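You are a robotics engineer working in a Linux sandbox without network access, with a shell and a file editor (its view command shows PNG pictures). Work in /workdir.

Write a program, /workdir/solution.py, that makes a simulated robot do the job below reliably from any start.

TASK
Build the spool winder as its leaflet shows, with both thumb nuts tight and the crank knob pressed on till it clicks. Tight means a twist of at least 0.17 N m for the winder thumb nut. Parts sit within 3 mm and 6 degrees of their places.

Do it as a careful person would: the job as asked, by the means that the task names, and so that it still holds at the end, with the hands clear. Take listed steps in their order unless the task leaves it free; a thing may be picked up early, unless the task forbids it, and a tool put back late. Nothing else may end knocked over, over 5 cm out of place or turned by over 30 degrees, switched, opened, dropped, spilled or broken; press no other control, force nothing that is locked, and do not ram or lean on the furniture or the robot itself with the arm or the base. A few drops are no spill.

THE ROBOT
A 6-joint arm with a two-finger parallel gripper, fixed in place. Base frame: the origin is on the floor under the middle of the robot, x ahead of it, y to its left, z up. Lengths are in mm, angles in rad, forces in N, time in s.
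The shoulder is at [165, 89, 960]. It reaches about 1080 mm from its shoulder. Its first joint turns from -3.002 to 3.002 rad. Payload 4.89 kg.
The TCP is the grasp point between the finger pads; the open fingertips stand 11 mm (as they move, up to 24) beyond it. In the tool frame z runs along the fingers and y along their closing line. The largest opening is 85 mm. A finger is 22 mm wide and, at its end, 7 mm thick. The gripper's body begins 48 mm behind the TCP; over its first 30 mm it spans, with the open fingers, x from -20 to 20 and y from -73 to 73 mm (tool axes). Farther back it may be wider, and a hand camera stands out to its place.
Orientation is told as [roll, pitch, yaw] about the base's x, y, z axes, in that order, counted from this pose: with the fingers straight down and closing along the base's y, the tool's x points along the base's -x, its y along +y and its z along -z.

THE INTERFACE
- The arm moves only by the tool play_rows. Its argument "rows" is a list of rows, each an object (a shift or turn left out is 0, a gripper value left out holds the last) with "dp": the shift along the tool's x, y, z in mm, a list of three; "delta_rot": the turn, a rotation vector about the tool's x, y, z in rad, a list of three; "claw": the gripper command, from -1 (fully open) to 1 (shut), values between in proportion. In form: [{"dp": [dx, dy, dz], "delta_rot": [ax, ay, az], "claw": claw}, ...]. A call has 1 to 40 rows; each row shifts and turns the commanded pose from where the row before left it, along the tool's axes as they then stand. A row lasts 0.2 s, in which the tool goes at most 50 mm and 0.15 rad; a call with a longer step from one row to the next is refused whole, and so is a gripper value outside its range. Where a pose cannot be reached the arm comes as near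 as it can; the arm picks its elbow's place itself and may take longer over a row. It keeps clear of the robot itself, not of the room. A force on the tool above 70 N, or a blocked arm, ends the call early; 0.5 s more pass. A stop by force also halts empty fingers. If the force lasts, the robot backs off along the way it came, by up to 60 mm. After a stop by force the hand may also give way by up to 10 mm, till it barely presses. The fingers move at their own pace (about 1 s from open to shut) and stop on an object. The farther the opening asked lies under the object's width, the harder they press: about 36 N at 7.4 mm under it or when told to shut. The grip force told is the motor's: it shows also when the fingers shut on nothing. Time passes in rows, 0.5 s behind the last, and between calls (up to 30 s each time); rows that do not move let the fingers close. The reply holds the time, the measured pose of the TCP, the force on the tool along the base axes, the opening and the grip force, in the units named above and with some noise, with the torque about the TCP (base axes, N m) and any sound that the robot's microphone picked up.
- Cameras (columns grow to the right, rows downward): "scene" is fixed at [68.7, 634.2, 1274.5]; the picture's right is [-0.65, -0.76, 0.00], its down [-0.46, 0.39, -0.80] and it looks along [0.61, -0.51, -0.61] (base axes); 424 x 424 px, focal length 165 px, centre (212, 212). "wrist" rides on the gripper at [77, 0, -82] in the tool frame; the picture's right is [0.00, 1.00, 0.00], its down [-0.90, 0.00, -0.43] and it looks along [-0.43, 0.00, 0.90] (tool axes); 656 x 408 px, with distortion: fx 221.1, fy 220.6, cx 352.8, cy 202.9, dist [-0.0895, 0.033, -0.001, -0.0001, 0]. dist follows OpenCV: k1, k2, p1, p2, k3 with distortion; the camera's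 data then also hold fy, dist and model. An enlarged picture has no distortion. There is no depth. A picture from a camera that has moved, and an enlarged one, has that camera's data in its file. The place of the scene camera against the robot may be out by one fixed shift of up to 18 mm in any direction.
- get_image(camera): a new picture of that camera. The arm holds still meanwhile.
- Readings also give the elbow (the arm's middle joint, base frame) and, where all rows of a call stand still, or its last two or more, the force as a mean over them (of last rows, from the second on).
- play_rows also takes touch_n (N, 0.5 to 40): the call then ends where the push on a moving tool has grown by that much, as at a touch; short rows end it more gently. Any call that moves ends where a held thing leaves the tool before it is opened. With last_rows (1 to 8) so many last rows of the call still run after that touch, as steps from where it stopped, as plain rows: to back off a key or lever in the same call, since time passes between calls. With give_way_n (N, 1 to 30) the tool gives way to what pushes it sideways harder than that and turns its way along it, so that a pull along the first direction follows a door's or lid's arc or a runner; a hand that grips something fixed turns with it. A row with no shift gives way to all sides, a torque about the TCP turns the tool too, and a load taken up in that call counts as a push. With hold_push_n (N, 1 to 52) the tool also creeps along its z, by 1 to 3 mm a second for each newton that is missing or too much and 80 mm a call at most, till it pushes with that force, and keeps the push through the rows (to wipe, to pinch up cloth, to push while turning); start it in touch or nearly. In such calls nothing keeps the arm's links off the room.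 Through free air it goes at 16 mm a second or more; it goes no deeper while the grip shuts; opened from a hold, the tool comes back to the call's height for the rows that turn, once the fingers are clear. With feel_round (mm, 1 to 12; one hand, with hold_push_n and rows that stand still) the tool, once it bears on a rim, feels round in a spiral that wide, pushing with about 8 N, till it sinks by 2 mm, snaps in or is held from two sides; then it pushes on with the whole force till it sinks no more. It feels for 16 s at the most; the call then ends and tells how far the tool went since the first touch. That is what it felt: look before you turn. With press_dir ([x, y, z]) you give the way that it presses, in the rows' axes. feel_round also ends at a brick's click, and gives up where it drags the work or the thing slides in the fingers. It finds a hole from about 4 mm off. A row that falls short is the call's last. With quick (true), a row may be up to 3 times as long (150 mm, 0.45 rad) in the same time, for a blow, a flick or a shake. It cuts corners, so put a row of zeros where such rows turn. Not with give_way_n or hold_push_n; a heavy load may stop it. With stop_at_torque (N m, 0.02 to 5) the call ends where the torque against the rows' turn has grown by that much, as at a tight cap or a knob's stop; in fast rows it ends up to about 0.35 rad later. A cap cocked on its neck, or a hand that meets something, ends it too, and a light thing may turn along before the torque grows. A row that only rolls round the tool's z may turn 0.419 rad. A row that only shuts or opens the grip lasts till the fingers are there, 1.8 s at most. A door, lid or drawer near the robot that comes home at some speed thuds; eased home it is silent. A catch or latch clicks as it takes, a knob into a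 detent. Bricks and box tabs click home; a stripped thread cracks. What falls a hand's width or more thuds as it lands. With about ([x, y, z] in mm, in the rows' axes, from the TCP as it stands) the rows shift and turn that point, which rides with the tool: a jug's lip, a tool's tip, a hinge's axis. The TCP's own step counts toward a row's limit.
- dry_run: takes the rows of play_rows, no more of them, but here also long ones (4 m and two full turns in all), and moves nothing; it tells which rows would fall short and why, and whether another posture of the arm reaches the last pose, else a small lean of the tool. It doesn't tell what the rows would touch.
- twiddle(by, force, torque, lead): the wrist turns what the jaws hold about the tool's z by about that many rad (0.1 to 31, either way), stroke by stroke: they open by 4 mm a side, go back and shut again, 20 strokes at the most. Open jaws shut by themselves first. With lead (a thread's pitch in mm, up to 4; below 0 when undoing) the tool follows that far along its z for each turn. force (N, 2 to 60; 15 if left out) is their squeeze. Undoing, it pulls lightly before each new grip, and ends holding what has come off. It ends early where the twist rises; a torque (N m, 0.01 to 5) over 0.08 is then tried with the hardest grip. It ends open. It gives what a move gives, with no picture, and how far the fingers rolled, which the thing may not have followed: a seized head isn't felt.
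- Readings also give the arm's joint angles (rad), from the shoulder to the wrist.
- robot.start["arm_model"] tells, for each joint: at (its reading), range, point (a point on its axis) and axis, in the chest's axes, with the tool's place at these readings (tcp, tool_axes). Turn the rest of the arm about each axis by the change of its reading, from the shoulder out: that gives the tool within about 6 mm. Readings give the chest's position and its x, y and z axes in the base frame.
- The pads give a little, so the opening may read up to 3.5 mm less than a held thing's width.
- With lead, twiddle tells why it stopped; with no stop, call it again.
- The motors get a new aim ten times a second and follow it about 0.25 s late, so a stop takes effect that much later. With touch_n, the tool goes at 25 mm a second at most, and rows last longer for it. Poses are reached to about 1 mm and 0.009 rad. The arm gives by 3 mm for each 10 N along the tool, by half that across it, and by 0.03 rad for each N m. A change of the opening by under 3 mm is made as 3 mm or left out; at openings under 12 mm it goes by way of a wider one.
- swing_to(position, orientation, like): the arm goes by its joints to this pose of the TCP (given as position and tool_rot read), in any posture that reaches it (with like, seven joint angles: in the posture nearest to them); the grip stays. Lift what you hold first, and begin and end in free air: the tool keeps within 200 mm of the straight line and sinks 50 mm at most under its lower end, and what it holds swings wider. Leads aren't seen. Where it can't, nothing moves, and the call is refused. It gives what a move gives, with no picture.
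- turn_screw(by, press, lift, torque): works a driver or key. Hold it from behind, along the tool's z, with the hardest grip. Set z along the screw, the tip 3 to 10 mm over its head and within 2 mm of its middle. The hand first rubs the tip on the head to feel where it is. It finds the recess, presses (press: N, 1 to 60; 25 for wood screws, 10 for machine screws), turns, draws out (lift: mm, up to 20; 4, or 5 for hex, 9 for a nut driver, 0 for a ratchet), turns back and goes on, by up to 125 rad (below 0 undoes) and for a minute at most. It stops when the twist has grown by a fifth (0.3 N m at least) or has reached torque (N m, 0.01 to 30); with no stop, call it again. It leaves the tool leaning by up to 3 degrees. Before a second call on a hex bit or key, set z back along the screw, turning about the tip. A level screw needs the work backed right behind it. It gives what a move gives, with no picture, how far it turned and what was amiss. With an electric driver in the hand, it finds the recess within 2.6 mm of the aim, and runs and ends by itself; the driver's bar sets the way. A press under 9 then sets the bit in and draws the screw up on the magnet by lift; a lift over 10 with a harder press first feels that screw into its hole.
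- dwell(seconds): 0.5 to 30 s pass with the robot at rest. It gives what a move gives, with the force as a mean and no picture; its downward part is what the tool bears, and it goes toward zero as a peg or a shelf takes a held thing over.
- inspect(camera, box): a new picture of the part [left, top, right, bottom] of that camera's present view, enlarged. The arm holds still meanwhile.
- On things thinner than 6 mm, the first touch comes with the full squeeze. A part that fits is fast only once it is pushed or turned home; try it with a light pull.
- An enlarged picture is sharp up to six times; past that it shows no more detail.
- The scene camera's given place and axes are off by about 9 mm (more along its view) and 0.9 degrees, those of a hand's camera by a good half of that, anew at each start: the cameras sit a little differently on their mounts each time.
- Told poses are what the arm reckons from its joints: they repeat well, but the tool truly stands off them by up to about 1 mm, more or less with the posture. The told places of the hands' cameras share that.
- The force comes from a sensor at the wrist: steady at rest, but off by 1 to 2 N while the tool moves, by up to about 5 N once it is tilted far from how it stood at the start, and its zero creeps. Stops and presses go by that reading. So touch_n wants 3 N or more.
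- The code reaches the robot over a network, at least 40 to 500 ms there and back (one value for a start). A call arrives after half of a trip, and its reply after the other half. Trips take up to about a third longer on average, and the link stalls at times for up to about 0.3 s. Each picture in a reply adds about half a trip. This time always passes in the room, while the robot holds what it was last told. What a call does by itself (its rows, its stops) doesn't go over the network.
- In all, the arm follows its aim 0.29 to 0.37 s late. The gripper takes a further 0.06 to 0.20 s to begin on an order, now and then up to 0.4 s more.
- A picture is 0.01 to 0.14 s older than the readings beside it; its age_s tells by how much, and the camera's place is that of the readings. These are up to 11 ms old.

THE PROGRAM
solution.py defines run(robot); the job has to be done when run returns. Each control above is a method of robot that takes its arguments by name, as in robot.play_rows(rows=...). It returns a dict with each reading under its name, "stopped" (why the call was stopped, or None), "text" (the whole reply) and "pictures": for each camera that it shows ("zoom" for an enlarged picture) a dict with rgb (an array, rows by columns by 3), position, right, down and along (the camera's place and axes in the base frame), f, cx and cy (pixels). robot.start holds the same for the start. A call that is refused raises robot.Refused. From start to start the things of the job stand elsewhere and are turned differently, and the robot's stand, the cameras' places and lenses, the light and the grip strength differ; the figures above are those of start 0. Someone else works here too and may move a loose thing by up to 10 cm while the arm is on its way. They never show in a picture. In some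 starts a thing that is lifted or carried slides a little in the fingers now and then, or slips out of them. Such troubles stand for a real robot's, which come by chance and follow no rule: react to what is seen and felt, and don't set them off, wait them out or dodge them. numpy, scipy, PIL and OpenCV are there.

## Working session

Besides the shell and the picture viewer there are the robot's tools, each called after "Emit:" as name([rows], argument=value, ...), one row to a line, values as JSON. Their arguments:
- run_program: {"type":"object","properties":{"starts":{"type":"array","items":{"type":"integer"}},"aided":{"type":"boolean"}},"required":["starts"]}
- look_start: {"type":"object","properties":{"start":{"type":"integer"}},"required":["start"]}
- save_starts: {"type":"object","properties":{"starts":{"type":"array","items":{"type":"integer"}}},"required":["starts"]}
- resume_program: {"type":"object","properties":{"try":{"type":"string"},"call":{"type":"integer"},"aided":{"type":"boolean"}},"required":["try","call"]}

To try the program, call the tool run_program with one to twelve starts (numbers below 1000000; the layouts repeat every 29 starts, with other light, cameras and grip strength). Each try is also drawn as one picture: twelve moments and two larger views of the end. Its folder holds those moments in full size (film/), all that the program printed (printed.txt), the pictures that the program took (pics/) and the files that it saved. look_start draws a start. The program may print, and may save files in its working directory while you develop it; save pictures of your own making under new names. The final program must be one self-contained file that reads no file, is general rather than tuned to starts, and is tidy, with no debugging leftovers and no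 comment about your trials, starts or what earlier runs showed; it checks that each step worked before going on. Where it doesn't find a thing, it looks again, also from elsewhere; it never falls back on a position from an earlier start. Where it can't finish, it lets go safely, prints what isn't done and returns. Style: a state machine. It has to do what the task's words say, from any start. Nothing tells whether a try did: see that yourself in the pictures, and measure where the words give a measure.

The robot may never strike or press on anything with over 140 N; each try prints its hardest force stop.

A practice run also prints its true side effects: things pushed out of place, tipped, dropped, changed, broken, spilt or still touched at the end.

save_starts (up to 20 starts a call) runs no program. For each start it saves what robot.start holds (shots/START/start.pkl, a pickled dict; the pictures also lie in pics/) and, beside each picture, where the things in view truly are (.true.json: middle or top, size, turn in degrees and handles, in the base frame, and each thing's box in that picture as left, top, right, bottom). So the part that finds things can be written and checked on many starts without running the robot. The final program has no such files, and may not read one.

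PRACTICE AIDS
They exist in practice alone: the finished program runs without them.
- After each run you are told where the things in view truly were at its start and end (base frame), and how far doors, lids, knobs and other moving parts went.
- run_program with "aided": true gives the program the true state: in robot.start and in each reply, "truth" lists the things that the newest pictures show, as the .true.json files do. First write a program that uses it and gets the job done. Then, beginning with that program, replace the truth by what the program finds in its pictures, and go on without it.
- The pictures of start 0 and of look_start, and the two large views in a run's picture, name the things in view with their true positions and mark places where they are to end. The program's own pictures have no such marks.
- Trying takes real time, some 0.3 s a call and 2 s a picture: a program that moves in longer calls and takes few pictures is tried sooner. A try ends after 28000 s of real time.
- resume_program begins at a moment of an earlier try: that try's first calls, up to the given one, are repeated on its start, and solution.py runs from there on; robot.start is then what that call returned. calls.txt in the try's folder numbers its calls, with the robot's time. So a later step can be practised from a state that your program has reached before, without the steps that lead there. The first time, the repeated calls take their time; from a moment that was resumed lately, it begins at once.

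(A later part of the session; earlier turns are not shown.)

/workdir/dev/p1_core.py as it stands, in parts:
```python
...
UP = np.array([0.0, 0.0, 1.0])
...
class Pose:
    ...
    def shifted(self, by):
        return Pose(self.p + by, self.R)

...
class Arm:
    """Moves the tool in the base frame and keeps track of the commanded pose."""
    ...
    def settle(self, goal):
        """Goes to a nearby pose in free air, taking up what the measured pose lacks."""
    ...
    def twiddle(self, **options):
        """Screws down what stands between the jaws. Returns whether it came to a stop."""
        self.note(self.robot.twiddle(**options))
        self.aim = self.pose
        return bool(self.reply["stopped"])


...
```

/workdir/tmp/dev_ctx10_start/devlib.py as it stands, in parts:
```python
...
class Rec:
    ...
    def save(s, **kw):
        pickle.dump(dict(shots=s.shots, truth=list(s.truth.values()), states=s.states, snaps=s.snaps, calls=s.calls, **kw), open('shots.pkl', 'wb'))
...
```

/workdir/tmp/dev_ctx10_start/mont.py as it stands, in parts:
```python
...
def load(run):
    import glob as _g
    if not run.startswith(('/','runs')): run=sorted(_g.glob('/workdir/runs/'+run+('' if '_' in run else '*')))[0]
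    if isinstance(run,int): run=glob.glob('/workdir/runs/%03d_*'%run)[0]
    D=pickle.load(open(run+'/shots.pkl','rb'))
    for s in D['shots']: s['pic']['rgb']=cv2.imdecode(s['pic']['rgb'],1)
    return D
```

View /workdir/runs/042_start61/film.png

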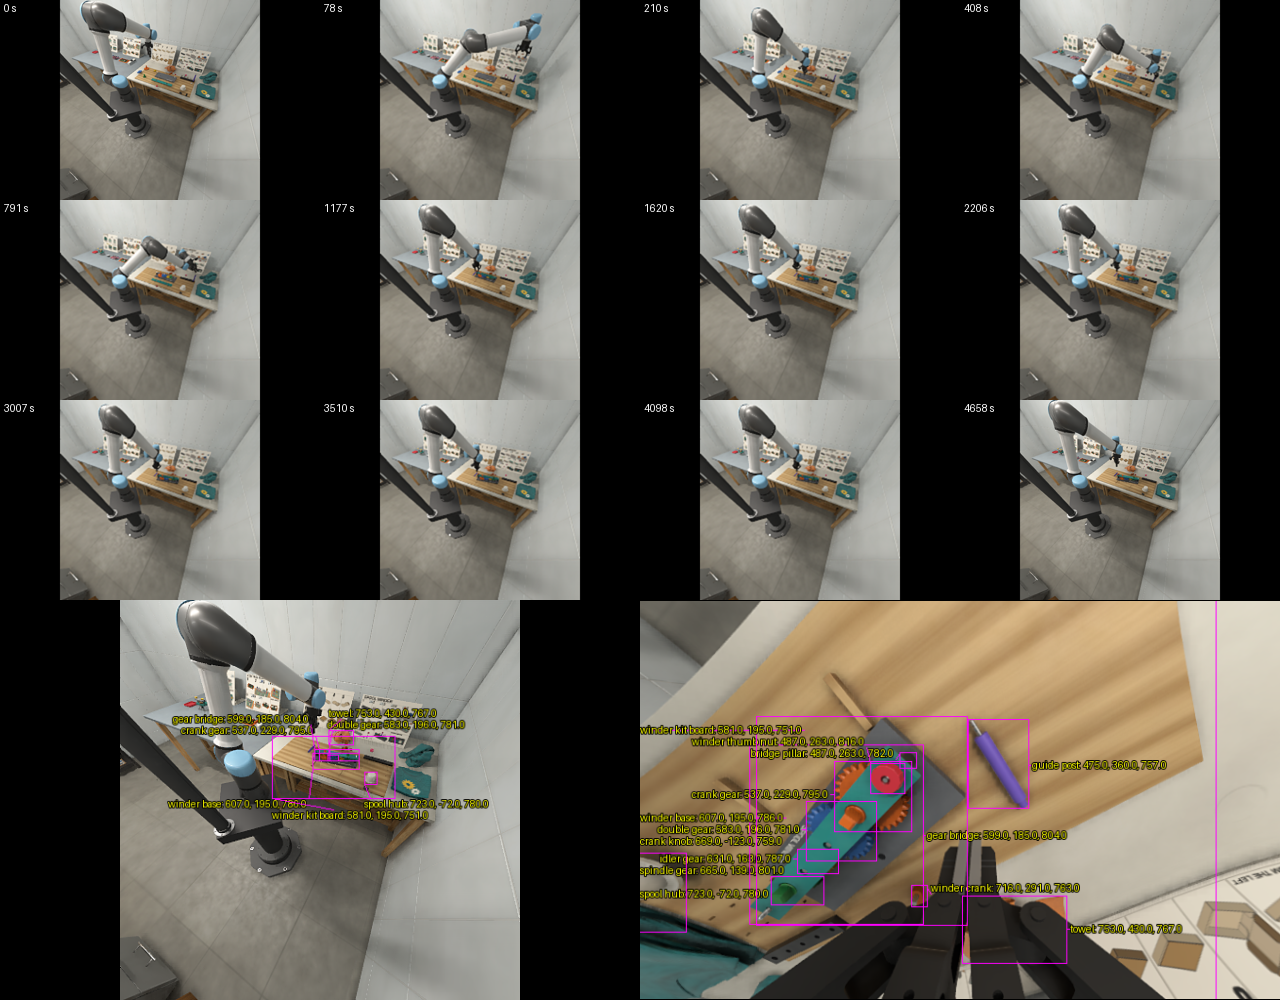

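```bash
cd /workdir; grep -n twiddle runs/042_start61/calls.txt | head -12; awk '$1>=470 && $1<=580' runs/042_start61/calls.txt | awk '{printf "%s:%s:%s ", $1,$2,substr($4,1,4)}'; echo; ls runs/042_start61/pics | sort -n | tail -24 | grep png | tr '\n' ' '; cat dev/p7_gauge.py
```

```text
528:528 1097.3 s twiddle
532:532 1177.2 s twiddle
536:536 1247.4 s twiddle
627:627 1359.4 s twiddle
721:721 1475.6 s twiddle
815:815 1591.5 s twiddle
907:907 1705.1 s twiddle
1000:1000 1819.9 s twiddle
1092:1092 1933.4 s twiddle
1184:1184 2047.3 s twiddle
1276:1276 2161.6 s twiddle
1366:1366 2272.6 s twiddle
470:934.3:play 471:934.5:insp 472:936.1:play 473:937.3:play 474:942.2:play 475:943.7:play 476:945.1:play 477:946.4:play 478:949.5:play 479:949.7:insp 480:953.4:play 481:953.6:insp 482:958.1:play 483:959.3:play 484:959.5:insp 485:963.9:play 486:964.0:insp 487:967.7:play 488:968.9:play 489:969.1:insp 490:972.9:play 491:973.0:insp 492:978.7:play 493:980.0:play 494:980.1:insp 495:982.9:play 496:984.4:play 497:985.9:play 498:986.9:play 499:990.2:play 500:991.4:play 501:991.6:insp 502:993.2:play 503:995.0:play 504:997.1:play 505:998.2:play 506:999.4:play 507:1000.7:play 508:1002.7:play 509:1003.7:play 510:1005.0:play 511:1006.2:play 512:1008.1:play 513:1009.2:play 514:1010.5:play 515:1012.5:play 516:1013.6:play 517:1014.8:play 518:1016.1:play 519:1017.3:play 520:1020.3:play 521:1022.0:play 522:1023.4:play 523:1024.5:play 524:1026.6:play 525:1027.8:play 526:1030.7:play 527:1031.9:play 528:1097.3:twid 529:1106.1:play 530:1109.3:play 531:1110.6:play 532:1177.2:twid 533:1186.0:play 534:1189.1:play 535:1190.3:play 536:1247.4:twid 537:1249.4:play 538:1250.5:play 539:1251.6:play 540:1252.6:play 541:1253.7:play 542:1254.8:play 543:1256.2:play 544:1257.2:play 545:1258.3:play 546:1259.3:play 547:1260.4:play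 548:1261.5:play 549:1262.5:play 550:1263.6:play 551:1264.6:play 552:1265.7:play 553:1266.8:play 554:1267.8:play 555:1268.9:play 556:1269.9:play 557:1271.0:play 558:1272.1:play 559:1273.2:play 560:1274.2:play 561:1275.3:play 562:1277.6:play 563:1278.6:play 564:1279.7:play 565:1280.8:play 566:1281.8:play 567:1282.9:play 568:1284.0:play 569:1285.4:play 570:1286.5:play 571:1287.5:play 572:1288.6:play 573:1289.7:play 574:1290.7:play 575:1291.8:play 576:1292.8:play 577:1293.9:play 578:1294.9:play 579:1296.0:play 580:1297.1:play 
508_zoom.png 510_zoom.png 513_zoom.png 522_zoom.png 530_zoom.png 532_zoom.png 535_zoom.png 537_zoom.png 540_zoom.png 542_zoom.png 545_zoom.png 553_zoom.png 

# ----------------------------------------------------------------------------- measuring the parts

def best_of(fits):
    return max(fits, key=lambda fit: fit.quality)


def polish(kind, pose, pictures, blockers, spreads=(3.0, 3.0, 3.0, 0.15, 0.15, 0.15)):
    """Fits a part's whole pose, with the turn of its square where it has one."""
    reaches = (3.5,) * int(kind.radius > 25.0) + (2.0, 1.2, 0.7, 0.5)
    fit = refine(kind.shape, pose, pictures, spreads, pivot=kind.centre, reaches=reaches, blockers=blockers)
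    if 0.0 < kind.spin < np.pi:
        fit = best_of(judge(kind.shape, fit.pose.spun(a), pictures, blockers) for a in np.arange(0.0, kind.spin, 0.08))
        fit = refine(kind.shape, fit.pose, pictures, spreads, pivot=kind.centre, reaches=reaches[-3:],
                     blockers=blockers)
    return fit


def flipped(kind, pose):
    return pose @ Pose(UP * kind.height, turn([np.pi, 0.0, 0.0]))


def tidied(kind, pose, world):
    """The same pose, stood upright or laid flat if it nearly is; a round part gets a level y axis."""
    if kind.reversible and pose.axis[2] < 0:
        pose = flipped(kind, pose)
    centre, level = pose.apply(kind.centre), unit(np.cross(UP, pose.axis) + 1e-9 * world.kit.R[:, 1])
    if pose.tilt < min(0.045, 1.0 / kind.radius):
        R = turn(swing_between(pose.axis, UP)) @ pose.R if kind.spin else world.kit.R
    elif kind.spin:
        R = pose.R
    else:
        R = np.column_stack([np.cross(level, pose.axis), level, pose.axis])
        flat = world.rested(kind, turn(level * (np.pi / 2 - pose.tilt)) @ R, centre)
        if kind.reversible and pose.axis[2] < 0.08 and norm(flat.apply(kind.centre) - centre) < 1.2:
            return flat
    return Pose(centre - R @ kind.centre, R)


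class Gauge:
    """Measures loose, held and placed parts in close pictures."""

    def __init__(self, pilot):
        self.pilot, self.world, self.eye, self.arm = pilot, pilot.world, pilot.eye, pilot.arm

    def candidates(self, kind, part, pictures, thorough):
        """Fits of a part of this kind about where the part was last seen."""
        point, blockers = part.centre, self.world.blockers(part.centre, part)
        turns = [part.pose.R, flipped(kind, part.pose).R][:1 if kind.reversible else 2]
        if kind.spin > np.pi:
            turns += [R @ turn(UP * np.pi) for R in turns]
        if thorough and kind.spin > np.pi:
            turns += attitudes(kind, (0.0, 0.3, np.pi / 2, 2.8), 6)
        elif thorough:
            turns += attitudes(kind, np.arange(13) * np.pi / 12, 20)
        rise, across = 21.0 if part.fallen else 9.0 if thorough else 4.0, span(part.leeway, 0.7 + 0.2 * part.fallen)
        maps = edge_maps(pictures, kind.shape.colour, point, kind.radius + part.leeway + 3.0)
        ranked = search(kind.shape, [Pose(point - R @ kind.centre, R) for R in turns],
                        grid(across, across, span(rise, 1.0 + part.fallen / 2)), maps)
        starts = []
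        for _, pose in ranked:
            if len(starts) < 6 and all(norm(rotvec_of(pose.R @ other.R.T)) > 0.4 if kind.spin > np.pi
                                       else angle_between(pose.axis, other.axis) > 0.4 for other in starts):
                starts.append(pose)
        if thorough and kind.lies:
            lying = [self.world.rested(kind, R, point) for R in attitudes(kind, (np.pi / 2,), 64)]
            starts += [pose for _, pose in search(kind.shape, lying, grid(across, across, [0]), maps)[:2]]
        if thorough and not kind.stands:
            swings, shifts = grid(span(0.13, 0.06), span(0.13, 0.06), [0]), grid(*[span(6.0, 0.6)] * 3)
            swung = [[pose.turned(pose.R @ swing, pose.apply(kind.centre)) for swing in swings] for pose in starts]
            starts = [search(kind.shape, poses, shifts, maps)[0][1] for poses in swung]
        return [polish(kind, pose, pictures, blockers) for pose in starts]

    def identify(self, part, pictures, kinds, thorough):
        """The best kind and fit for the part, and its lead over any reading that differs from it.

        A fit counts less where it is half hidden, floats, is sunk in the kit or shows another part.
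        """
        terrain = self.world.terrain(part)
        twins = [other for other in self.world.parts if other.kind in kinds and other is not part]
        found = [(kind, fit) for kind in kinds for fit in self.candidates(kind, part, pictures, thorough)]
        for kind, fit in found:
            points = fit.pose.apply(kind.points)
            fit.quality *= np.sqrt(min(fit.share / 0.75, 1.0))
            if terrain.gaps(points, terrain.TIGHT).min() > 4.0:
                fit.quality *= 0.75
            local, upright = terrain.back.apply(points), fit.pose.tilt < 0.65 or kind.reversible and fit.pose.tilt > 2.5
            if (not upright and (FIXTURES.reaches(local, -1.6) or local[:, 2].min() < TABLE - 3.0)
                    or any(norm(other.centre - fit.pose.apply(kind.centre)) < 0.4 * kind.width for other in twins)):
                fit.quality *= 0.5
        kind, fit = max(found, key=lambda item: item[1].quality)
        period = np.pi if kind.reversible else 2 * np.pi
        rivals = [other.quality for other_kind, other in found if other_kind is not kind
                  or abs(wrap(angle_between(other.pose.axis, fit.pose.axis), period)) > 0.25]
        return kind, fit, fit.quality - max(rivals, default=0.0)

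    def locate(self, part):
        """Measures a loose part, and tells it from its lookalike. Returns whether it is there."""
        terrain, pictures = self.world.terrain(), []
        radius = min(part.kind.radius + 1.25 * part.leeway, 170.0)
        least = {None: 0.35, "white": 0.42}.get(part.kind.shape.colour, 0.27)
        for count in (2, 1, 1):
            pictures += self.pilot.study(part.centre, radius, count, terrain, pictures)
            for thorough in (True,) if part.fallen else (False, True):
                kind, fit, lead = self.identify(part, pictures, lookalikes(part.kind), thorough)
                LOG("locate", kind.name, len(pictures), thorough, "q %.2f lead %.2f tilt %.0f" % (fit.quality, lead, np.degrees(fit.pose.tilt)))
                enough, margin = (least + 0.15, 0.15) if thorough else (max(least + 0.08, 0.44), 0.12)
                sure = fit.quality > enough and lead > margin * fit.quality
                if sure:
                    break
            if sure:
                break
            if fit.quality < (least if len(pictures) == 4 else 0.7 * least):
                return False
            if part.fallen and fit.quality > least:
                part.kind, part.pose = kind, fit.pose
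        part.kind, part.pose = kind, tidied(kind, fit.pose, self.world)
        part.measured, part.fallen = True, False
        return True

    def last_look(self, part):
        """Whether the part still lies where it was measured; takes up a small difference."""
        kind = part.kind
        picture = self.eye.close_up(part.centre, kind.radius + 4.0)
        fit = refine(kind.shape, part.pose, [picture], (0.7, 0.7, 0.2, 0, 0, 0),
                     blockers=self.world.blockers(part.centre, part))
        LOG("last look q %.2f share %.2f" % (fit.quality, fit.share), (fit.pose.p - part.pose.p).round(2))
        if fit.share < 0.25:
            return True
        if fit.quality < 0.16 or norm(fit.pose.p - part.pose.p) > 2.0:
            return False
        part.pose = fit.pose
        return True

    def in_hand(self, kind, held, grip):
        """The held part's pose in the tool frame, as far as a picture shows that it has changed.

        The part may have slid out along the fingers, sunk, or swung between the pads.
        """
        tool = self.arm.pose
        pose, pivot = tool @ held, held.inverse().apply(grip)
        picture = self.eye.close_up(pose.apply(kind.centre), min(kind.radius + 8.0, 80.0))
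        spreads = (1.0, 0.4, 1.0, 0.01, 0.025, 0.06 if kind.spin else 0.0)

        def fits(shifts, swings):
            for shift in shifts:
                for swing in swings:
                    guess = pose.turned(tool.R[:, 1] * swing, tool.apply(grip)).shifted(shift)
                    fit = refine(kind.shape, guess, [picture], spreads, axes=tool.R, pivot=pivot)
                    astray = (fit.pose.apply(pivot) - guess.apply(pivot)) @ unit(np.cross(tool.R[:, 1], UP))
                    fit.quality -= 0.004 * norm(shift) + 0.06 * bool(swing) + min(0.04 * astray ** 2, 0.08)
                    yield fit

        ways = [-UP, tool.axis] if tool.axis[2] > -0.95 else [-UP]
        slides = [np.zeros(3)] + [way * length for way in ways for length in (2.5, 5.0, 7.5, 10.0, 13.0)]
        fit = best_of(fits(slides, [0.0]))
        if fit.quality < 0.35:
            fit = best_of([fit, *fits(slides, (-0.45, -0.3, -0.18, -0.08, 0.08, 0.18, 0.3, 0.45))])
        new = tool.inverse() @ fit.pose
        LOG("in hand q %.2f share %.2f" % (fit.quality, fit.share), (new.apply(pivot) - grip).round(2), np.degrees(rotvec_of(new.R @ held.R.T)).round(1))
        return new if fit.quality > 0.22 else held

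    def sight(self, shape, pose, top, part=None):
        """The pose of a peg or hole; top is the point of its shape on the axis, at a known height."""
        middle, terrain, pictures = pose.apply(top), self.world.terrain(), []
        blockers = self.world.blockers(middle, part)
        spins = np.arange(0.0, part.kind.spin, 0.07) if part and part.kind.spin else [0.0]
        radius, shifts = 26.0 + (0.6 * part.kind.peg_offset if part else 0.0), grid(span(8, 0.5), span(8, 0.5), [0])
        for count in (2, 1, 1):
            pictures += self.pilot.study(middle - UP * 6.0, radius, count, terrain, pictures, slant=0.45)
            maps = edge_maps(pictures, shape.colour, middle, radius + 4.0)
            ranked = search(shape, [pose.spun(spin) for spin in spins], shifts, maps, blockers)
            fit = best_of(refine(shape, guess, pictures, (2, 2, 0.3, 0.015, 0.015, 0.1), pivot=top, blockers=blockers)
                          for guess in [pose] + [guess for _, guess in ranked[:3]])
            LOG("sight q %.2f" % fit.quality, (fit.pose.apply(top) - middle).round(2), "spin %.0f" % np.degrees(rotvec_of(fit.pose.R @ pose.R.T)[2]))
            if fit.quality > 0.35:
                return fit.pose
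        raise Setback("the peg or hole for the part is not seen where it should be")

    def on_seat(self, part, seat, reach):
        """The fit of a part that was put on this seat, within reach of it and wherever along its peg it stands."""
        kind, terrain, pictures = part.kind, self.world.terrain(), []
        point, blockers = seat.apply(kind.centre), self.world.blockers(seat.p, part)
        radius, shifts = kind.radius + reach + 7.0, grid(span(reach, 0.6), span(reach, 0.6), np.arange(-3, 20, 0.6))
        for count in (2, 1):
            pictures += self.pilot.study(point + UP * 4.0, radius, count, terrain, pictures, slant=0.7)
            maps = edge_maps(pictures, kind.shape.colour, point, radius + 10.0)
            _, start = search(kind.shape, [seat], shifts, maps, blockers)[0]
            fit = best_of(polish(kind, pose, pictures, blockers, (2, 2, 3, 0.05, 0.05, 0.1)) for pose in (seat, start))
            LOG("on seat q %.2f" % fit.quality, (self.world.kit.R.T @ (fit.pose.p - seat.p)).round(2), "tilt %.1f" % np.degrees(fit.pose.tilt))
            if fit.quality > 0.35:
                break
        return fit
```

```bash
cd /workdir; cat > /tmp/probe.py <<'E'

def run(robot):
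    arm = Arm.__new__(Arm); arm.robot = robot; arm.reply = robot.start; arm.aim = arm.pose; arm.clicks = 0
    def look(tag):
        r = robot.get_image(camera='wrist')
        print(tag, [(t['name'][-9:], t['centre'], t.get('turned', t.get('yaw'))) for t in r['truth'] if t['name'] in ('winder base', 'winder kit board', 'winder thumb nut', 'gear bridge')])
    def show(tag):
        t = arm.reply['text']
        print(tag, ' | '.join(l for l in t.split('\n') if l.split(':')[0] not in ('elbow', 'chest position', 'chest axes', 'truth'))[:900])
    show('start'); look('start')
    tool = arm.pose
    for k in range(3):
        arm.settle(tool.shifted(-UP * 2.5 * k))
        st = arm.twiddle(by=31.0, force=15.0, torque=0.25, lead=1.0)
        show('tw%d' % k); look('tw%d' % k)
        if st: break
E
cat dev/p1_core.py /tmp/probe.py > solution.py; python3 - <<'E'
from PIL import Image, ImageDraw
fs=[f'/workdir/runs/042_start61/pics/{n}_zoom.png' for n in (530,532,535,537,540,542,545,553)]
M=Image.new('RGB',(4*400,2*260))
for i,f in enumerate(fs):
    im=Image.open(f); im.thumbnail((400,260)); ImageDraw.Draw(im).text((2,2),f.split('/')[-1][:4],fill=(255,255,0)); M.paste(im,(400*(i%4),260*(i//4)))
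M.save('/workdir/tmp/m.png')
E
```

```text
(no output)
```

View /workdir/tmp/m.png

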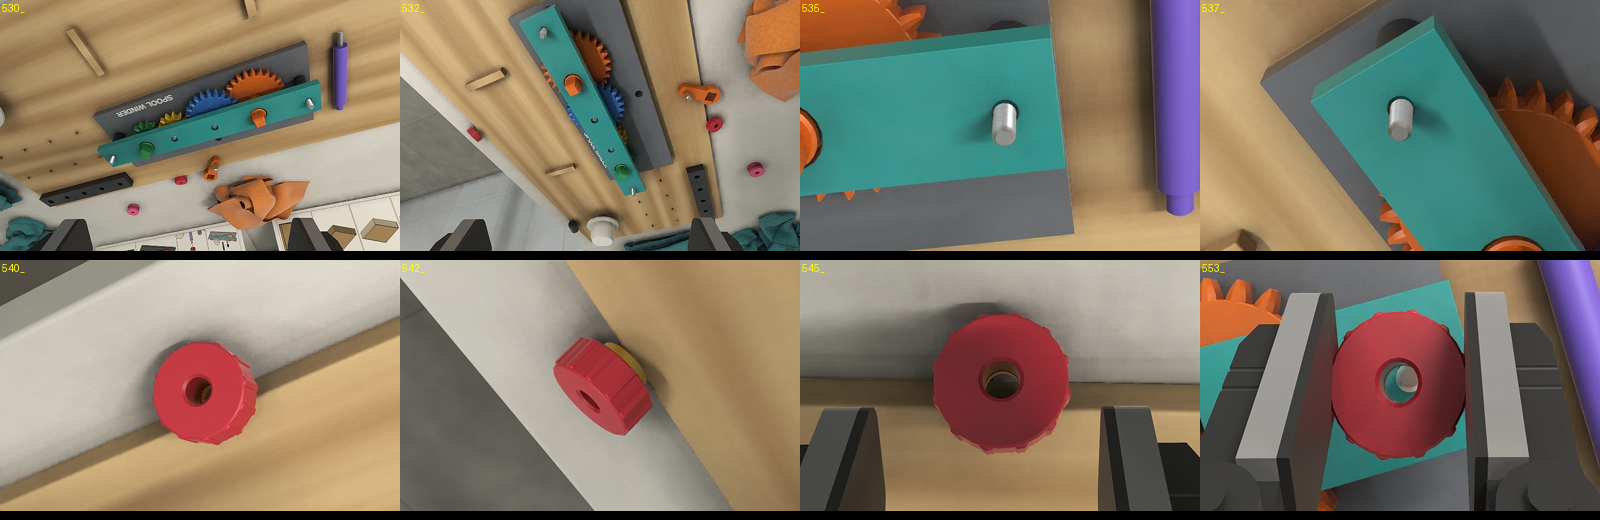

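Emit:
resume_program(try="042_start61", call=527, aided=true)

```text
start 61: the program ran to its end; ended at 1234 s after 13 calls; force stops 0; side effects: none; picture: runs/043_start61/film.png
truly, at the start (base frame, mm): gear spacer middle [640.0, 371.0, 755.0], turned -108.0 degrees; bridge pillar middle [699.0, -151.0, 766.0], turned -129.0 degrees; crank gear middle [380.0, 566.0, 779.0], turned 53.0 degrees; double gear middle [256.0, 498.0, 761.0], turned 110.0 degrees; idler gear middle [494.0, 459.0, 759.0], turned 0.0 degrees; spindle gear middle [308.0, 359.0, 773.0], turned 36.0 degrees; gear bridge middle [497.0, 155.0, 764.0], turned -45.0 degrees; winder crank middle [702.0, 317.0, 763.0], turned -168.0 degrees; spool hub middle [706.0, -46.0, 780.0], turned 32.0 degrees; guide post middle [925.0, 52.0, 810.0], turned -45.0 degrees; guide roller middle [909.0, 218.0, 748.0], turned -15.0 degrees; winder thumb nut middle [762.0, 277.0, 749.0], turned 131.0 degrees; winder thumb nut middle [420.0, 115.0, 751.0], turned -152.0 degrees; crank knob middle [652.0, -97.0, 759.0], turned 21.0 degrees; winder base middle [595.0, 252.0, 786.0], turned -45.0 degrees; winder kit board middle [566.0, 221.0, 751.0], turned -45.0 degrees
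truly, at the end (base frame, mm): steel axle middle [572.0, 257.0, 780.0], turned -30.0 degrees; steel axle middle [613.0, 216.0, 780.0], turned -30.0 degrees; bridge pillar middle [489.0, 339.0, 782.0], turned -55.0 degrees; crank gear middle [532.0, 297.0, 795.0], turned 49.0 degrees; double gear middle [572.0, 257.0, 781.0], turned -7.0 degrees; idler gear middle [613.0, 216.0, 787.0], turned -61.0 degrees; gear bridge middle [585.0, 243.0, 804.0], turned -45.0 degrees; winder crank middle [702.0, 317.0, 763.0], turned -168.0 degrees; spool hub middle [706.0, -46.0, 780.0], turned 32.0 degrees; guide post middle [462.0, 387.0, 757.0], turned -45.0 degrees; winder thumb nut middle [763.0, 277.0, 749.0], turned 133.0 degrees; winder thumb nut middle [489.0, 339.0, 816.0], turned 172.0 degrees; winder base middle [595.0, 252.0, 786.0], turned -45.0 degrees; winder kit board middle [566.0, 221.0, 751.0], turned -45.0 degrees; towel middle [753.0, 430.0, 767.0], its own corners [[711.0, 388.0, 741.0], [804.0, 382.0, 759.0], [724.0, 370.0, 790.0], [671.0, 522.0, 741.0]], 22% lying open
start clock: 1031.9 | position: [488.5, 338.4, 844.5] | tool_rot: [0.0, 0.003, 0.67] | force: [0.7, -0.8, -0.1] | ft_torque: [0.11, 0.07, 0.0] | opening: 35.6 | finger_force: 0.1 | joint angles: [0.421, 0.354, 0.0, 1.981, 2.332, 1.573, -0.25] | joints allow a turn about the tool's z of: [3.316, -2.793]
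start [('ar bridge', [585.0, 243.0, 804.0], -45.0), ('thumb nut', [762.0, 277.0, 749.0], 131.0), ('thumb nut', [489.0, 339.0, 822.0], -162.0), ('nder base', [595.0, 252.0, 786.0], -45.0)]
tw0 clock: 1097.7 | position: [489.5, 340.1, 842.8] | tool_rot: [0.012, -0.004, -2.3] | force: [0.6, -0.7, 0.1] | mean force: [0.54, -0.69, 0.11] | ft_torque: [0.09, 0.06, -0.01] | opening: 35.6 | finger_force: 0.1 | joint angles: [0.428, 0.361, 0.0, 1.979, 2.342, 1.583, 2.728] | fingers rolled: 18.675 | strokes: 7
tw0 [('ar bridge', [585.0, 243.0, 804.0], -45.0), ('thumb nut', [763.0, 277.0, 749.0], 132.0), ('thumb nut', [489.0, 339.0, 819.0], -152.0), ('nder base', [595.0, 252.0, 786.0], -45.0)]
tw1 clock: 1176.4 | position: [489.5, 339.4, 838.9] | tool_rot: [-0.014, 0.0, -2.279] | force: [-0.4, -0.2, 0.0] | mean force: [-0.28, -0.57, 0.08] | ft_torque: [0.04, -0.07, -0.01] | opening: 35.6 | finger_force: 0.0 | joint angles: [0.415, 0.367, 0.0, 1.983, 2.344, 1.559, 2.695] | fingers rolled: 18.675 | strokes: 7
tw1 [('ar bridge', [585.0, 243.0, 804.0], -45.0), ('thumb nut', [763.0, 277.0, 749.0], 133.0), ('thumb nut', [489.0, 339.0, 816.0], -142.0), ('nder base', [595.0, 252.0, 786.0], -45.0)]
tw2 clock: 1233.9 | position: [489.1, 339.6, 839.7] | tool_rot: [0.002, 0.0, 1.547] | force: [-0.2, -0.6, -0.7] | mean force: [-0.07, -0.63, -0.84] | ft_torque: [0.08, -0.07, -0.01] | opening: 36.0 | finger_force: 0.0 | joint angles: [0.422, 0.365, 0.0, 1.984, 2.347, 1.571, -1.124] | fingers rolled: 4.73 | strokes: 5 | stopped: the twist at the wrist rose to the torque asked for
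tw2 [('ar bridge', [585.0, 243.0, 804.0], -45.0), ('thumb nut', [763.0, 277.0, 749.0], 133.0), ('thumb nut', [489.0, 339.0, 816.0], 172.0), ('nder base', [595.0, 252.0, 786.0], -45.0), ('kit board', [566.0, 221.0, 751.0], -45.0)]
```

```bash
cd /workdir; awk '$1>=535 && $1<=730 {if(p!="")printf "%s:%.1f%s ", $1,$2-p,($4=="twiddle"?"TW":""); p=$2}' runs/042_start61/calls.txt; echo; head -3 runs/042_start61/calls.txt;  sed -n 537,540p runs/042_start61/calls.txt; ls runs/042_start61/film
```

```text
536:57.1TW 537:2.0 538:1.1 539:1.1 540:1.0 541:1.1 542:1.1 543:1.4 544:1.0 545:1.1 546:1.0 547:1.1 548:1.1 549:1.0 550:1.1 551:1.0 552:1.1 553:1.1 554:1.0 555:1.1 556:1.0 557:1.1 558:1.1 559:1.1 560:1.0 561:1.1 562:2.3 563:1.0 564:1.1 565:1.1 566:1.0 567:1.1 568:1.1 569:1.4 570:1.1 571:1.0 572:1.1 573:1.1 574:1.0 575:1.1 576:1.0 577:1.1 578:1.0 579:1.1 580:1.1 581:1.1 582:1.0 583:1.1 584:1.0 585:1.2 586:1.1 587:1.0 588:1.9 589:1.1 590:1.0 591:1.1 592:1.1 593:1.0 594:1.1 595:1.5 596:1.0 597:1.1 598:1.0 599:1.1 600:1.0 601:1.1 602:1.0 603:1.1 604:1.0 605:1.1 606:1.1 607:1.0 608:1.1 609:1.0 610:1.1 611:1.0 612:1.1 613:1.0 614:1.9 615:1.1 616:1.0 617:1.1 618:1.4 619:1.1 620:1.1 621:1.0 622:1.7 623:1.1 624:6.5 625:1.3 626:2.9 627:2.9TW 628:2.7 629:1.0 630:1.1 631:1.0 632:1.1 633:1.0 634:1.1 635:1.1 636:1.0 637:1.1 638:1.0 639:1.1 640:1.1 641:1.0 642:1.1 643:1.1 644:1.0 645:1.0 646:1.1 647:1.1 648:1.0 649:4.1 650:1.2 651:1.3 652:1.0 653:1.1 654:1.0 655:1.1 656:1.0 657:1.1 658:1.1 659:1.0 660:1.1 661:1.0 662:1.1 663:1.1 664:1.0 665:1.1 666:1.0 667:1.1 668:1.0 669:1.1 670:1.0 671:1.1 672:4.1 673:1.0 674:1.1 675:1.0 676:1.1 677:1.0 678:1.1 679:1.1 680:1.1 681:1.0 682:1.1 683:1.1 684:1.1 685:1.0 686:1.1 687:1.1 688:1.0 689:1.1 690:1.0 691:1.1 692:1.1 693:4.2 694:1.1 695:1.0 696:1.1 697:1.1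 698:1.0 699:1.1 700:1.1 701:1.0 702:1.1 703:1.1 704:1.1 705:1.1 706:1.1 707:1.0 708:1.1 709:1.2 710:1.1 711:1.1 712:1.1 713:1.0 714:1.5 715:1.1 716:1.6 717:1.3 718:2.8 719:1.3 720:1.2 721:2.7TW 722:2.6 723:1.1 724:1.1 725:1.1 726:1.0 727:1.1 728:1.1 729:1.0 730:1.1 
1 1.4 s play_rows
2 4.1 s play_rows
3 4.2 s inspect
537 1249.4 s play_rows
538 1250.5 s play_rows
539 1251.6 s play_rows
540 1252.6 s play_rows
00_0s.png
01_78s.png
02_210s.png
03_408s.png
04_791s.png
05_1177s.png
06_1620s.png
07_2206s.png
08_3007s.png
09_3510s.png
10_4098s.png
11_4658s.png
```

```bash
cd /workdir; cat > solution.py <<'E'
def run(robot):
    print(' | '.join(l for l in robot.start['text'].split('\n') if l.split(':')[0] not in ('elbow', 'chest position', 'chest axes', 'truth'))[:700])
    r = robot.get_image(camera='wrist')
E
```

```text
(no output)
```

Emit:
resume_program(try="042_start61", call=560, aided=true)

```text
start 61: the program ran to its end; ended at 1275 s after 1 calls; force stops 0; side effects: wd nut1 is still touched; picture: runs/044_start61/film.png
truly, at the start (base frame, mm): gear spacer middle [640.0, 371.0, 755.0], turned -108.0 degrees; bridge pillar middle [699.0, -151.0, 766.0], turned -129.0 degrees; crank gear middle [380.0, 566.0, 779.0], turned 53.0 degrees; double gear middle [256.0, 498.0, 761.0], turned 110.0 degrees; idler gear middle [494.0, 459.0, 759.0], turned 0.0 degrees; spindle gear middle [308.0, 359.0, 773.0], turned 36.0 degrees; gear bridge middle [497.0, 155.0, 764.0], turned -45.0 degrees; winder crank middle [702.0, 317.0, 763.0], turned -168.0 degrees; spool hub middle [706.0, -46.0, 780.0], turned 32.0 degrees; guide post middle [925.0, 52.0, 810.0], turned -45.0 degrees; guide roller middle [909.0, 218.0, 748.0], turned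 -15.0 degrees; winder thumb nut middle [762.0, 277.0, 749.0], turned 131.0 degrees; winder thumb nut middle [420.0, 115.0, 751.0], turned -152.0 degrees; crank knob middle [652.0, -97.0, 759.0], turned 21.0 degrees; winder base middle [595.0, 252.0, 786.0], turned -45.0 degrees; winder kit board middle [566.0, 221.0, 751.0], turned -45.0 degrees
truly, at the end (base frame, mm): steel axle middle [583.0, 236.0, 780.0], turned -28.0 degrees; steel axle middle [625.0, 197.0, 780.0], turned -28.0 degrees; gear spacer middle [625.0, 197.0, 771.0], turned -122.0 degrees; gear spacer middle [656.0, 168.0, 771.0], turned 87.0 degrees; bridge pillar middle [497.0, 315.0, 782.0], turned -53.0 degrees; crank gear middle [541.0, 274.0, 795.0], turned 51.0 degrees; double gear middle [583.0, 236.0, 781.0], turned -5.0 degrees; idler gear middle [625.0, 197.0, 787.0], turned -59.0 degrees; spindle gear middle [656.0, 168.0, 801.0], turned 2.0 degrees; gear bridge middle [596.0, 223.0, 804.0], turned -43.0 degrees; spool hub middle [715.0, -57.0, 780.0], turned 32.0 degrees; guide post middle [470.0, 375.0, 757.0], turned -45.0 degrees; winder thumb nut middle [497.0, 315.0, 816.0], turned 172.0 degrees; winder base middle [606.0, 232.0, 786.0], turned -43.0 degrees; winder kit board middle [574.0, 209.0, 751.0], turned -45.0 degrees; towel middle [753.0, 430.0, 767.0], its own corners [[711.0, 388.0, 741.0], [804.0, 382.0, 759.0], [724.0, 370.0, 790.0], [671.0, 522.0, 741.0]], 22% lying open
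clock: 1274.2 | position: [497.7, 313.8, 839.2] | tool_rot: [-0.08, -0.005, -2.726] | force: [-4.3, 5.8, -0.1] | ft_torque: [0.18, 0.03, 0.07] | opening: 24.0 | finger_force: 23.3 | joint angles: [0.333, 0.344, 0.0, 2.018, 2.347, 1.491, 3.06] | joints allow a turn about the tool's z of: [0.0, -6.109]
```

```bash
cd /workdir; python3 - <<'E'
from PIL import Image, ImageDraw
import glob,re
def pics(s): return sorted(glob.glob(f'runs/042_start{s}/pics/*zoom.png'),key=lambda f:int(re.findall(r'/(\d+)_',f)[-1]))
fs=pics(65); print(len(fs))
import itertools
fs=fs[-92:-56]
M=Image.new('RGB',(6*266,170*6))
for i,f in enumerate(fs):
    im=Image.open(f); im.thumbnail((266,170)); ImageDraw.Draw(im).text((2,2),f.split('/')[-1][:4],fill=(255,255,0)); M.paste(im,(266*(i%6),170*(i//6)))
M.save('tmp/m.png')
E
cat dev/p4_parts.py | sed -n 1,119p
```

```text
241


# ----------------------------------------------------------------------------- the parts

@dataclass(eq=False)
class Kind:
    """A kind of part. The pads take it by the cylinder of this width between the two heights."""
    name: str
    shape: Shape
    width: float
    zone: tuple
    spin: float = 0.0            # the period of its looks about its axis; 0 when it is round
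    reversible: bool = False     # either end may point up
    teeth: tuple = ()            # (tip radius, bottom, top) of each ring of teeth
    peg_offset: float = 0.0      # how far along x the peg on its top stands from its axis

    def __post_init__(self):
        self.bulk = Shape()
        self.bulk.solids, self.bulk.corners = list(self.shape.solids), list(self.shape.corners)
        for radius, bottom, top in self.teeth:
            self.bulk.turned([(radius, bottom), (radius, top)], rims=())
        corners = self.bulk.vertices
        self.height = corners[:, 2].max()
        self.centre = (corners.min(0) + corners.max(0)) / 2
        self.radius = np.linalg.norm(corners - self.centre, axis=1).max()
        self.points = np.vstack([corners, self.shape.samples[::2, :3]])
        self.stands = self.height < 3.0 * self.width or self.radius > 100.0 or bool(self.teeth)
        self.lies = self.radius < 25.0 or not self.stands
        self.peg = vec(self.peg_offset, 0.0, self.height)


def gear_shape(colour, root, shaft):
    return Shape(colour).turned([(root, 0), (root, 10.5), (10, 10.5), (10, shaft)], rims=(1, 2, 3))


def with_square(shape, z):
    side = (-6.25, 6.25)
    return shape.block(side, side, (z, z + 12.9)).block(side, side, (z + 12.9, z + 15.4), taper=1.3)


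def bridge_shape():
    shape = Shape("teal", spacing=2.5).block((-149.9, 149.9), (-18.9, 18.9), (0, 9.8))
    for place, radius in zip(STUDS + AXLE_HOLES, (3.45, 3.45, 10.6, 4.5, 4.5, 10.6)):
        shape.bore(radius, 0, 9.8, at=place[:2])
    return shape


def crank_shape():
    shape = Shape("orange").turned([(13, 0), (13, 12)]).block((10, CRANK_ARM), (-8, 8), (0, 11.3))
    shape.turned([(8, 0), (8, 11.3)], at=(CRANK_ARM, 0), rims=())
    shape.turned([(4, 11.3), (4, 27), (3, 28)], at=(CRANK_ARM, 0), kind=METAL)
    for k, z in product(range(4), (0, 12)):
        side, along = 6.5 * heading(k * np.pi / 2), 6.5 * heading((k + 1) * np.pi / 2)
        shape.line(side - along + UP * z, side + along + UP * z, side, HOLE)
    return shape


CRANK_ARM = 36.0
AXLE = Kind("axle", Shape().turned([(2.8, 0), (4, 1.2), (4, 52.6), (2.7, 53.8)]), 8, (2, 52), reversible=True)
SPACER = Kind("spacer", Shape("white").turned([(9, 0), (9, 11.7)]).bore(4.6, 0, 11.7), 18, (0, 11.7), reversible=True)
CRANK_GEAR = Kind("crank gear", with_square(gear_shape("orange", 35.3, 44.3), 44.3), 20, (10.5, 44),
                  spin=np.pi / 2, teeth=((42, 0, 10.5),))
DOUBLE_GEAR = Kind("double gear", Shape("blue").turned(
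    [(14.2, 0), (14.2, 12), (32.2, 12), (32.2, 22.5), (9.9, 22.5), (9.9, 32.3)], rims=(3, 4, 5)).bore(4.25, 0, 32.3),
    20, (22.5, 32.3), teeth=((21, 0, 12), (39, 12, 22.5)))
IDLER_GEAR = Kind("idler gear", gear_shape("yellow", 17.3, 20.4).bore(4.25, 0, 20.4), 20, (10.5, 20.4),
                  teeth=((24, 0, 10.5),))
SPINDLE_GEAR = Kind("spindle gear", with_square(gear_shape("green", 17.3, 32.1), 32.1), 20, (10.5, 32),
                    spin=np.pi / 2, teeth=((24, 0, 10.5),))
PILLAR = Kind("pillar", Shape("black").turned([(8.9, 0), (8.9, 33.7)]).bore(3.3, 0, 33.7), 18, (0, 33.7),
              reversible=True)
BRIDGE = Kind("bridge", bridge_shape(), 38, (0, 9.8), spin=2 * np.pi, reversible=True)
NUT = Kind("thumb nut", Shape("red").turned([(7, 0), (7, 4)], rims=(0,), kind=METAL)
           .turned([(11.85, 4), (11.85, 14)]).bore(3.6, 0, 14), 24, (4, 14))
CRANK = Kind("crank", crank_shape(), 26, (0, 12), spin=2 * np.pi, peg_offset=CRANK_ARM)
HUB = Kind("spool hub", Shape("white").turned(
    [(13.1, 0), (13.1, 20.5), (35.9, 20.5), (35.9, 24.5), (26, 24.5), (26, 50), (21.9, 61.6)], rims=(0, 2, 3, 4, 6)),
    52, (24.5, 50))
POST = Kind("guide post", Shape("purple").turned([(5, 0), (5, 11), (7.85, 11), (7.85, 97.3)], rims=(0, 2, 3))
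            .turned([(3, 97.3), (3, 114.7), (2.2, 115.6)], rims=(0, 2), kind=METAL), 16, (11, 97))
KNOB = Kind("crank knob", Shape("black").turned([(9.8, 0), (9.8, 16.5), (10.85, 24.5), (8.6, 29.6)], rims=(0, 3))
            .bulge(10.85, 24.5).bore(4.25, 0), 20.5, (0, 26))
ROLLER = Kind("guide roller", Shape("pink").turned(
    [(12.9, 0), (12.9, 4.5), (9, 6), (9, 10), (12.9, 11.5), (12.9, 16)], rims=(0, 1, 4, 5)).bore(3.4, 0, 16),
    26, (0, 16), reversible=True)
STOCK = {AXLE: 4, SPACER: 2, CRANK_GEAR: 1, DOUBLE_GEAR: 1, IDLER_GEAR: 1, SPINDLE_GEAR: 1, PILLAR: 2, BRIDGE: 1,
         NUT: 2, CRANK: 1, HUB: 1, POST: 1, KNOB: 1, ROLLER: 1}


def lookalikes(kind):
    return (PILLAR, KNOB) if kind in (PILLAR, KNOB) else (kind,)


def rest_on(kind, R, place):
    """The part turned by R, its centre over the place and its lowest point at the place's height."""
    pose = Pose(place - R @ kind.centre, R)
    return pose.shifted(UP * (place[2] - pose.apply(kind.points)[:, 2].min()))


@dataclass(eq=False)
class Part:
    kind: Kind
    pose: Pose
    placed: bool = False
    measured: bool = False
    fallen: bool = False

    @property
    def centre(self):
        return self.pose.apply(self.kind.centre)

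    @property
    def leeway(self):
        """How far from its last known place the part may be."""
        return np.clip(8.0 + 0.5 * self.kind.radius, 18.0, 32.0) if self.fallen else 8.0

    def overlaps(self, other):
        return any(a.kind.bulk.reaches(a.pose.inverse().apply([b.centre]), 4.0)
                   for a, b in ((self, other), (other, self)))
```

View /workdir/tmp/m.png

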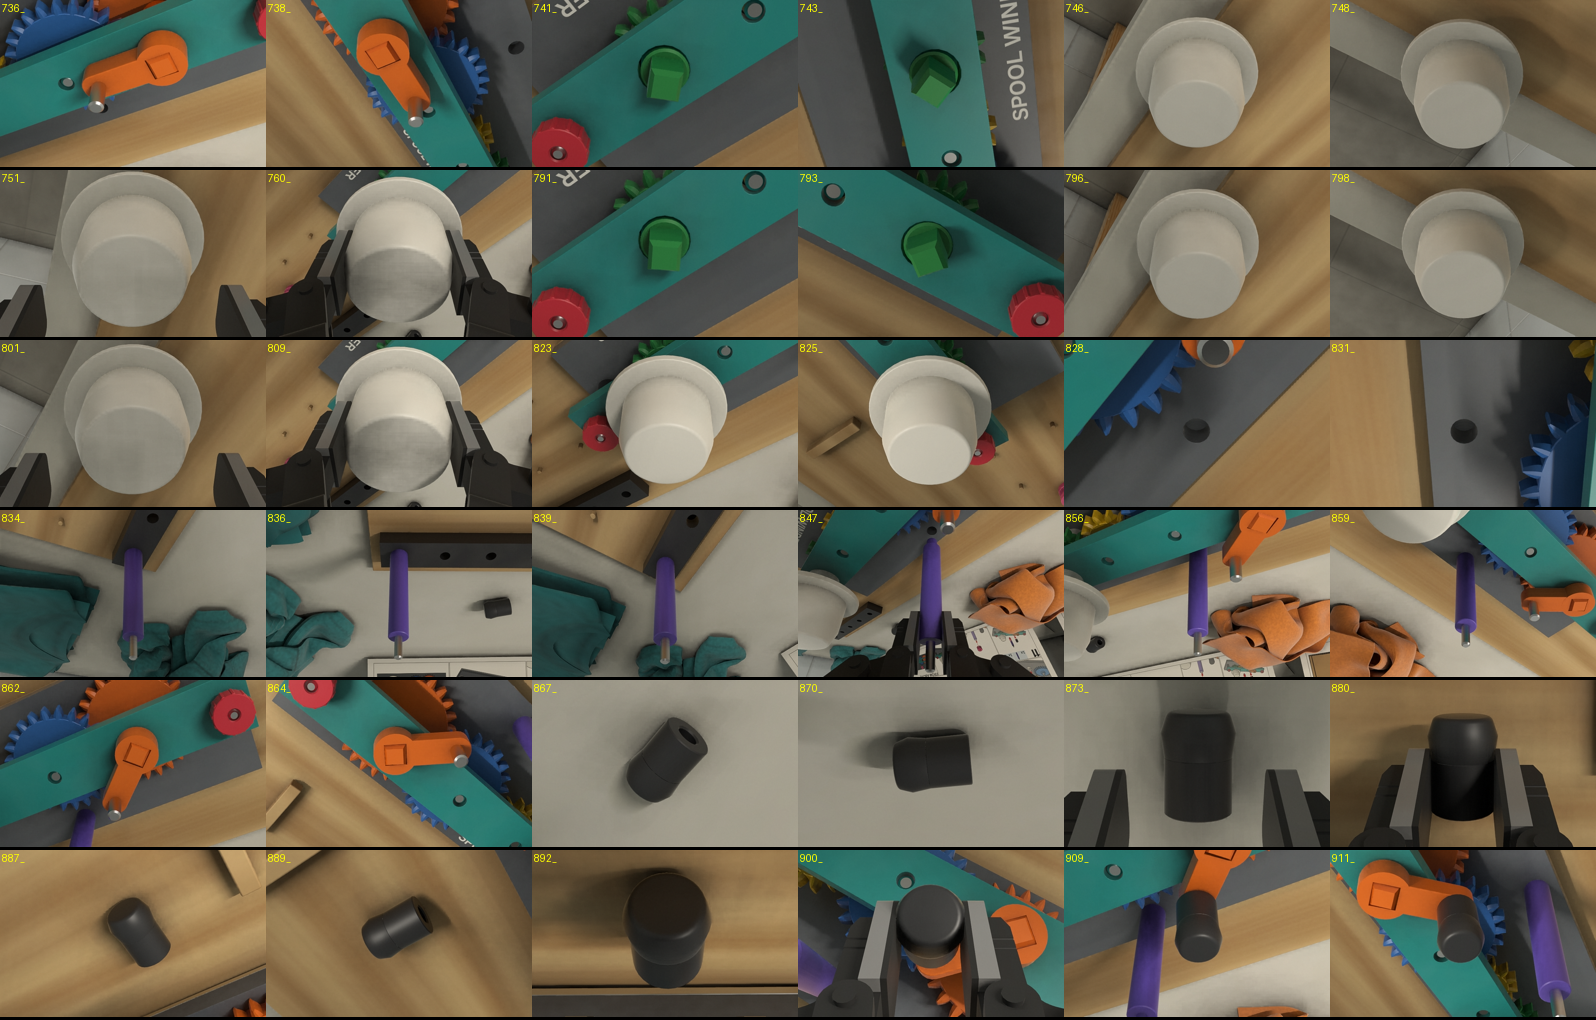

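```bash
cd /workdir; sed -n 1,133p dev/p3_kit.py | grep -n -E "^def |^[A-Z_]+ ?(,|=)" ; cat runs/042_start65/pics/909_zoom.json; ls runs/042_start65/pics | sort -n | grep png | head -14 | tr '\n' ' '; cat dev/ov.py | head -30; python3 - <<'E'
import pickle
d=pickle.load(open('/workdir/runs/039_start36/shots.pkl','rb'))
print([t for t in d['truth'] if t['name']=='winder crank'][-1])
E
```

```text
5:AXLE_HOLES = [vec(x, 0.0, 0.0) for x in (-75.95, -18.65, 38.65, 80.95)]
6:POST_HOLE = vec(-5.95, 58.0, 0.0)
7:STUDS = [vec(-135.95, 0.0, 0.0), vec(135.95, 0.0, 0.0)]
8:PLATE_HOLES = np.array(AXLE_HOLES + [POST_HOLE])
9:BRIDGE_LENGTH = 300.0
10:BOARD, TABLE = -16.0, -25.0
11:BOARD_X, BOARD_Y = (-398.0, 402.0), (-200.2, 139.8)
12:PLATE_X, PLATE_Y = (-150.0, 152.0), (-46.0, 72.0)
13:RACK_LIMITS = (190.2, 390.2), (90.5, 117.0), (BOARD, BOARD + 14.0)
14:RACK_PLACES = [vec(206.2 + 42.0 * k, 104.0, BOARD) for k in range(5)]
17:def fixtures_shape():
30:FIXTURES = fixtures_shape()
31:RACK = Shape().block(*RACK_LIMITS)
32:STUD = Shape().turned([(2.9, -58), (2.9, -0.9), (2.0, 0)], rims=(0, 2))
33:BRIDGE_REST = vec(0.0, -125.0, BOARD + 10.0)
34:SIDE_WALL = Shape().block((650, 800), (-450, 500), (TABLE, 270))
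35:LEAFLET_FOOT, LEAFLET_SLOPE = (305.0, 355.0), 1.4    # the leaflets lean back from a y within this range
38:def plate_shape():
45:def blobs(mask, least=1):
56:def spot_bridge(picture, viewer):
75:def spot_plate(picture, level):
98:def plate_holes_in(picture, kit):
106:def adjust(sightings, kit, level=None):
125:def white_balance(picture, kit):
{"position": [283.9, 483.8, 1011.5], "right": [-0.911, 0.4125, -0.004], "down": [0.2868, 0.6401, 0.7128], "along": [0.2965, 0.6481, -0.7013], "f": 1182.1, "cx": 333.9, "cy": 336.6, "age_s": 0.043}000_scene.png 000_wrist.png 003_zoom.png 006_zoom.png 008_zoom.png 012_zoom.png 014_zoom.png 018_zoom.png 022_zoom.png 024_zoom.png 027_zoom.png 031_zoom.png 034_zoom.png 037_zoom.png import sys; sys.path.insert(0,'/workdir/dev')
from mont import *
import time,glob
for _f in sorted(glob.glob('/workdir/dev/p[0-9a-z]_*.py')): exec(compile(open(_f).read(),_f,'exec'))
def pics_of(D,tag=None):
    m=Pose(*D['m'])
    return [Picture(s['pic'],m,D['gains'],s['op']) for s in D['shots'] if tag is None or s['tag']==tag]
def overlay(shape,pose,pic,k=2,blockers=(),crop=True,gain=1.2):
    im=cv2.resize((pic.rgb*gain).clip(0,255).astype(np.uint8),None,fx=k,fy=k,interpolation=cv2.INTER_CUBIC)
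    if pose is not None:
      e=Edges(shape,pose,pic,blockers)
      for q,kind in zip(e.pixels,e.kinds):
        cv2.circle(im,tuple(int(v) for v in np.rint(((q+0.5)*k-0.5)*8)),12,[(0,255,0),(0,255,255),(255,255,0)][int(kind)],-1,cv2.LINE_AA,3)
    return sq(im) if crop else im
def ortho(pics,kit,z,x=(-520,520),y=(-260,320),k=1.6):
    xs=np.arange(x[0],x[1],1/k); ys=np.arange(y[1],y[0],-1/k)
    P=kit.apply(np.stack([*np.meshgrid(xs,ys),np.full((len(ys),len(xs)),z)],-1))
    out=np.zeros(P.shape,np.float32); best=np.full(P.shape[:2],-1e9)
    for p in pics:
        q=p.project(P); w=np.minimum(q,p.size-q).min(-1)/p.size[1]; m=(w>best)&(w>0)
        im=cv2.remap(p.rgb,q[...,0].astype(np.float32),q[...,1].astype(np.float32),cv2.INTER_CUBIC)
        out[m]=im[m]; best[m]=w[m]
    return out.clip(0,255).astype(np.uint8)
def recal(D):
    kit=Pose(*D['kit'])
    sg=[(p,plate_holes_in(p,kit)) for p in pics_of(D,'calib')+pics_of(D,'tile') if p.contains(p.project(kit.apply(PLATE_HOLES)),10).sum()>=4]
    m,kit,r=adjust([s for s in sg if s[1] is not None],kit); D['m']=(m.p,m.R); D['kit']=(kit.p,kit.R); return D
def LOG(*a): print(*a)
def tagged(D,*tags):
    m=Pose(*D['m'])
{'name': 'winder crank', 'centre': [331.0, 586.0, 825.0], 'size': [58.0, 26.0, 28.0], 'yaw': 0.0, 'tilt': 1, 'foot_top_z': [810.0, 839.0]}
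```

```bash
cd /workdir; python3 - <<'E'
import glob,re
fs=sorted(int(re.findall(r'/(\d+)_',f)[-1]) for f in glob.glob('runs/042_start65/pics/*zoom.png'))
ins=[int(l.split()[0]) for l in open('runs/042_start65/calls.txt') if 'inspect' in l]
print(len(fs),len(ins),[(a,b) for a,b in zip(fs,ins) if a in (736,738,741,743,760,791,809,823,859,862,864,900,909,911)])
E
cat > solution.py <<'E'
def run(robot):
    r = robot.get_image(camera='wrist')
    for t in r['truth']: print(t['name'], t['centre'], t.get('yaw'), 'tilt', t.get('tilt'), t.get('foot_top_z'))
E
```

```text
241 241 [(736, 679), (738, 681), (741, 684), (743, 686), (760, 703), (791, 733), (809, 750), (823, 764), (859, 799), (862, 802), (864, 804), (900, 840), (909, 848), (911, 850)]
```

Emit:
save_starts(starts=[65,61])

```text
shots/65: start.pkl, pics/000_scene.true.json, pics/000_wrist.true.json
shots/61: start.pkl, pics/000_scene.true.json, pics/000_wrist.true.json
```

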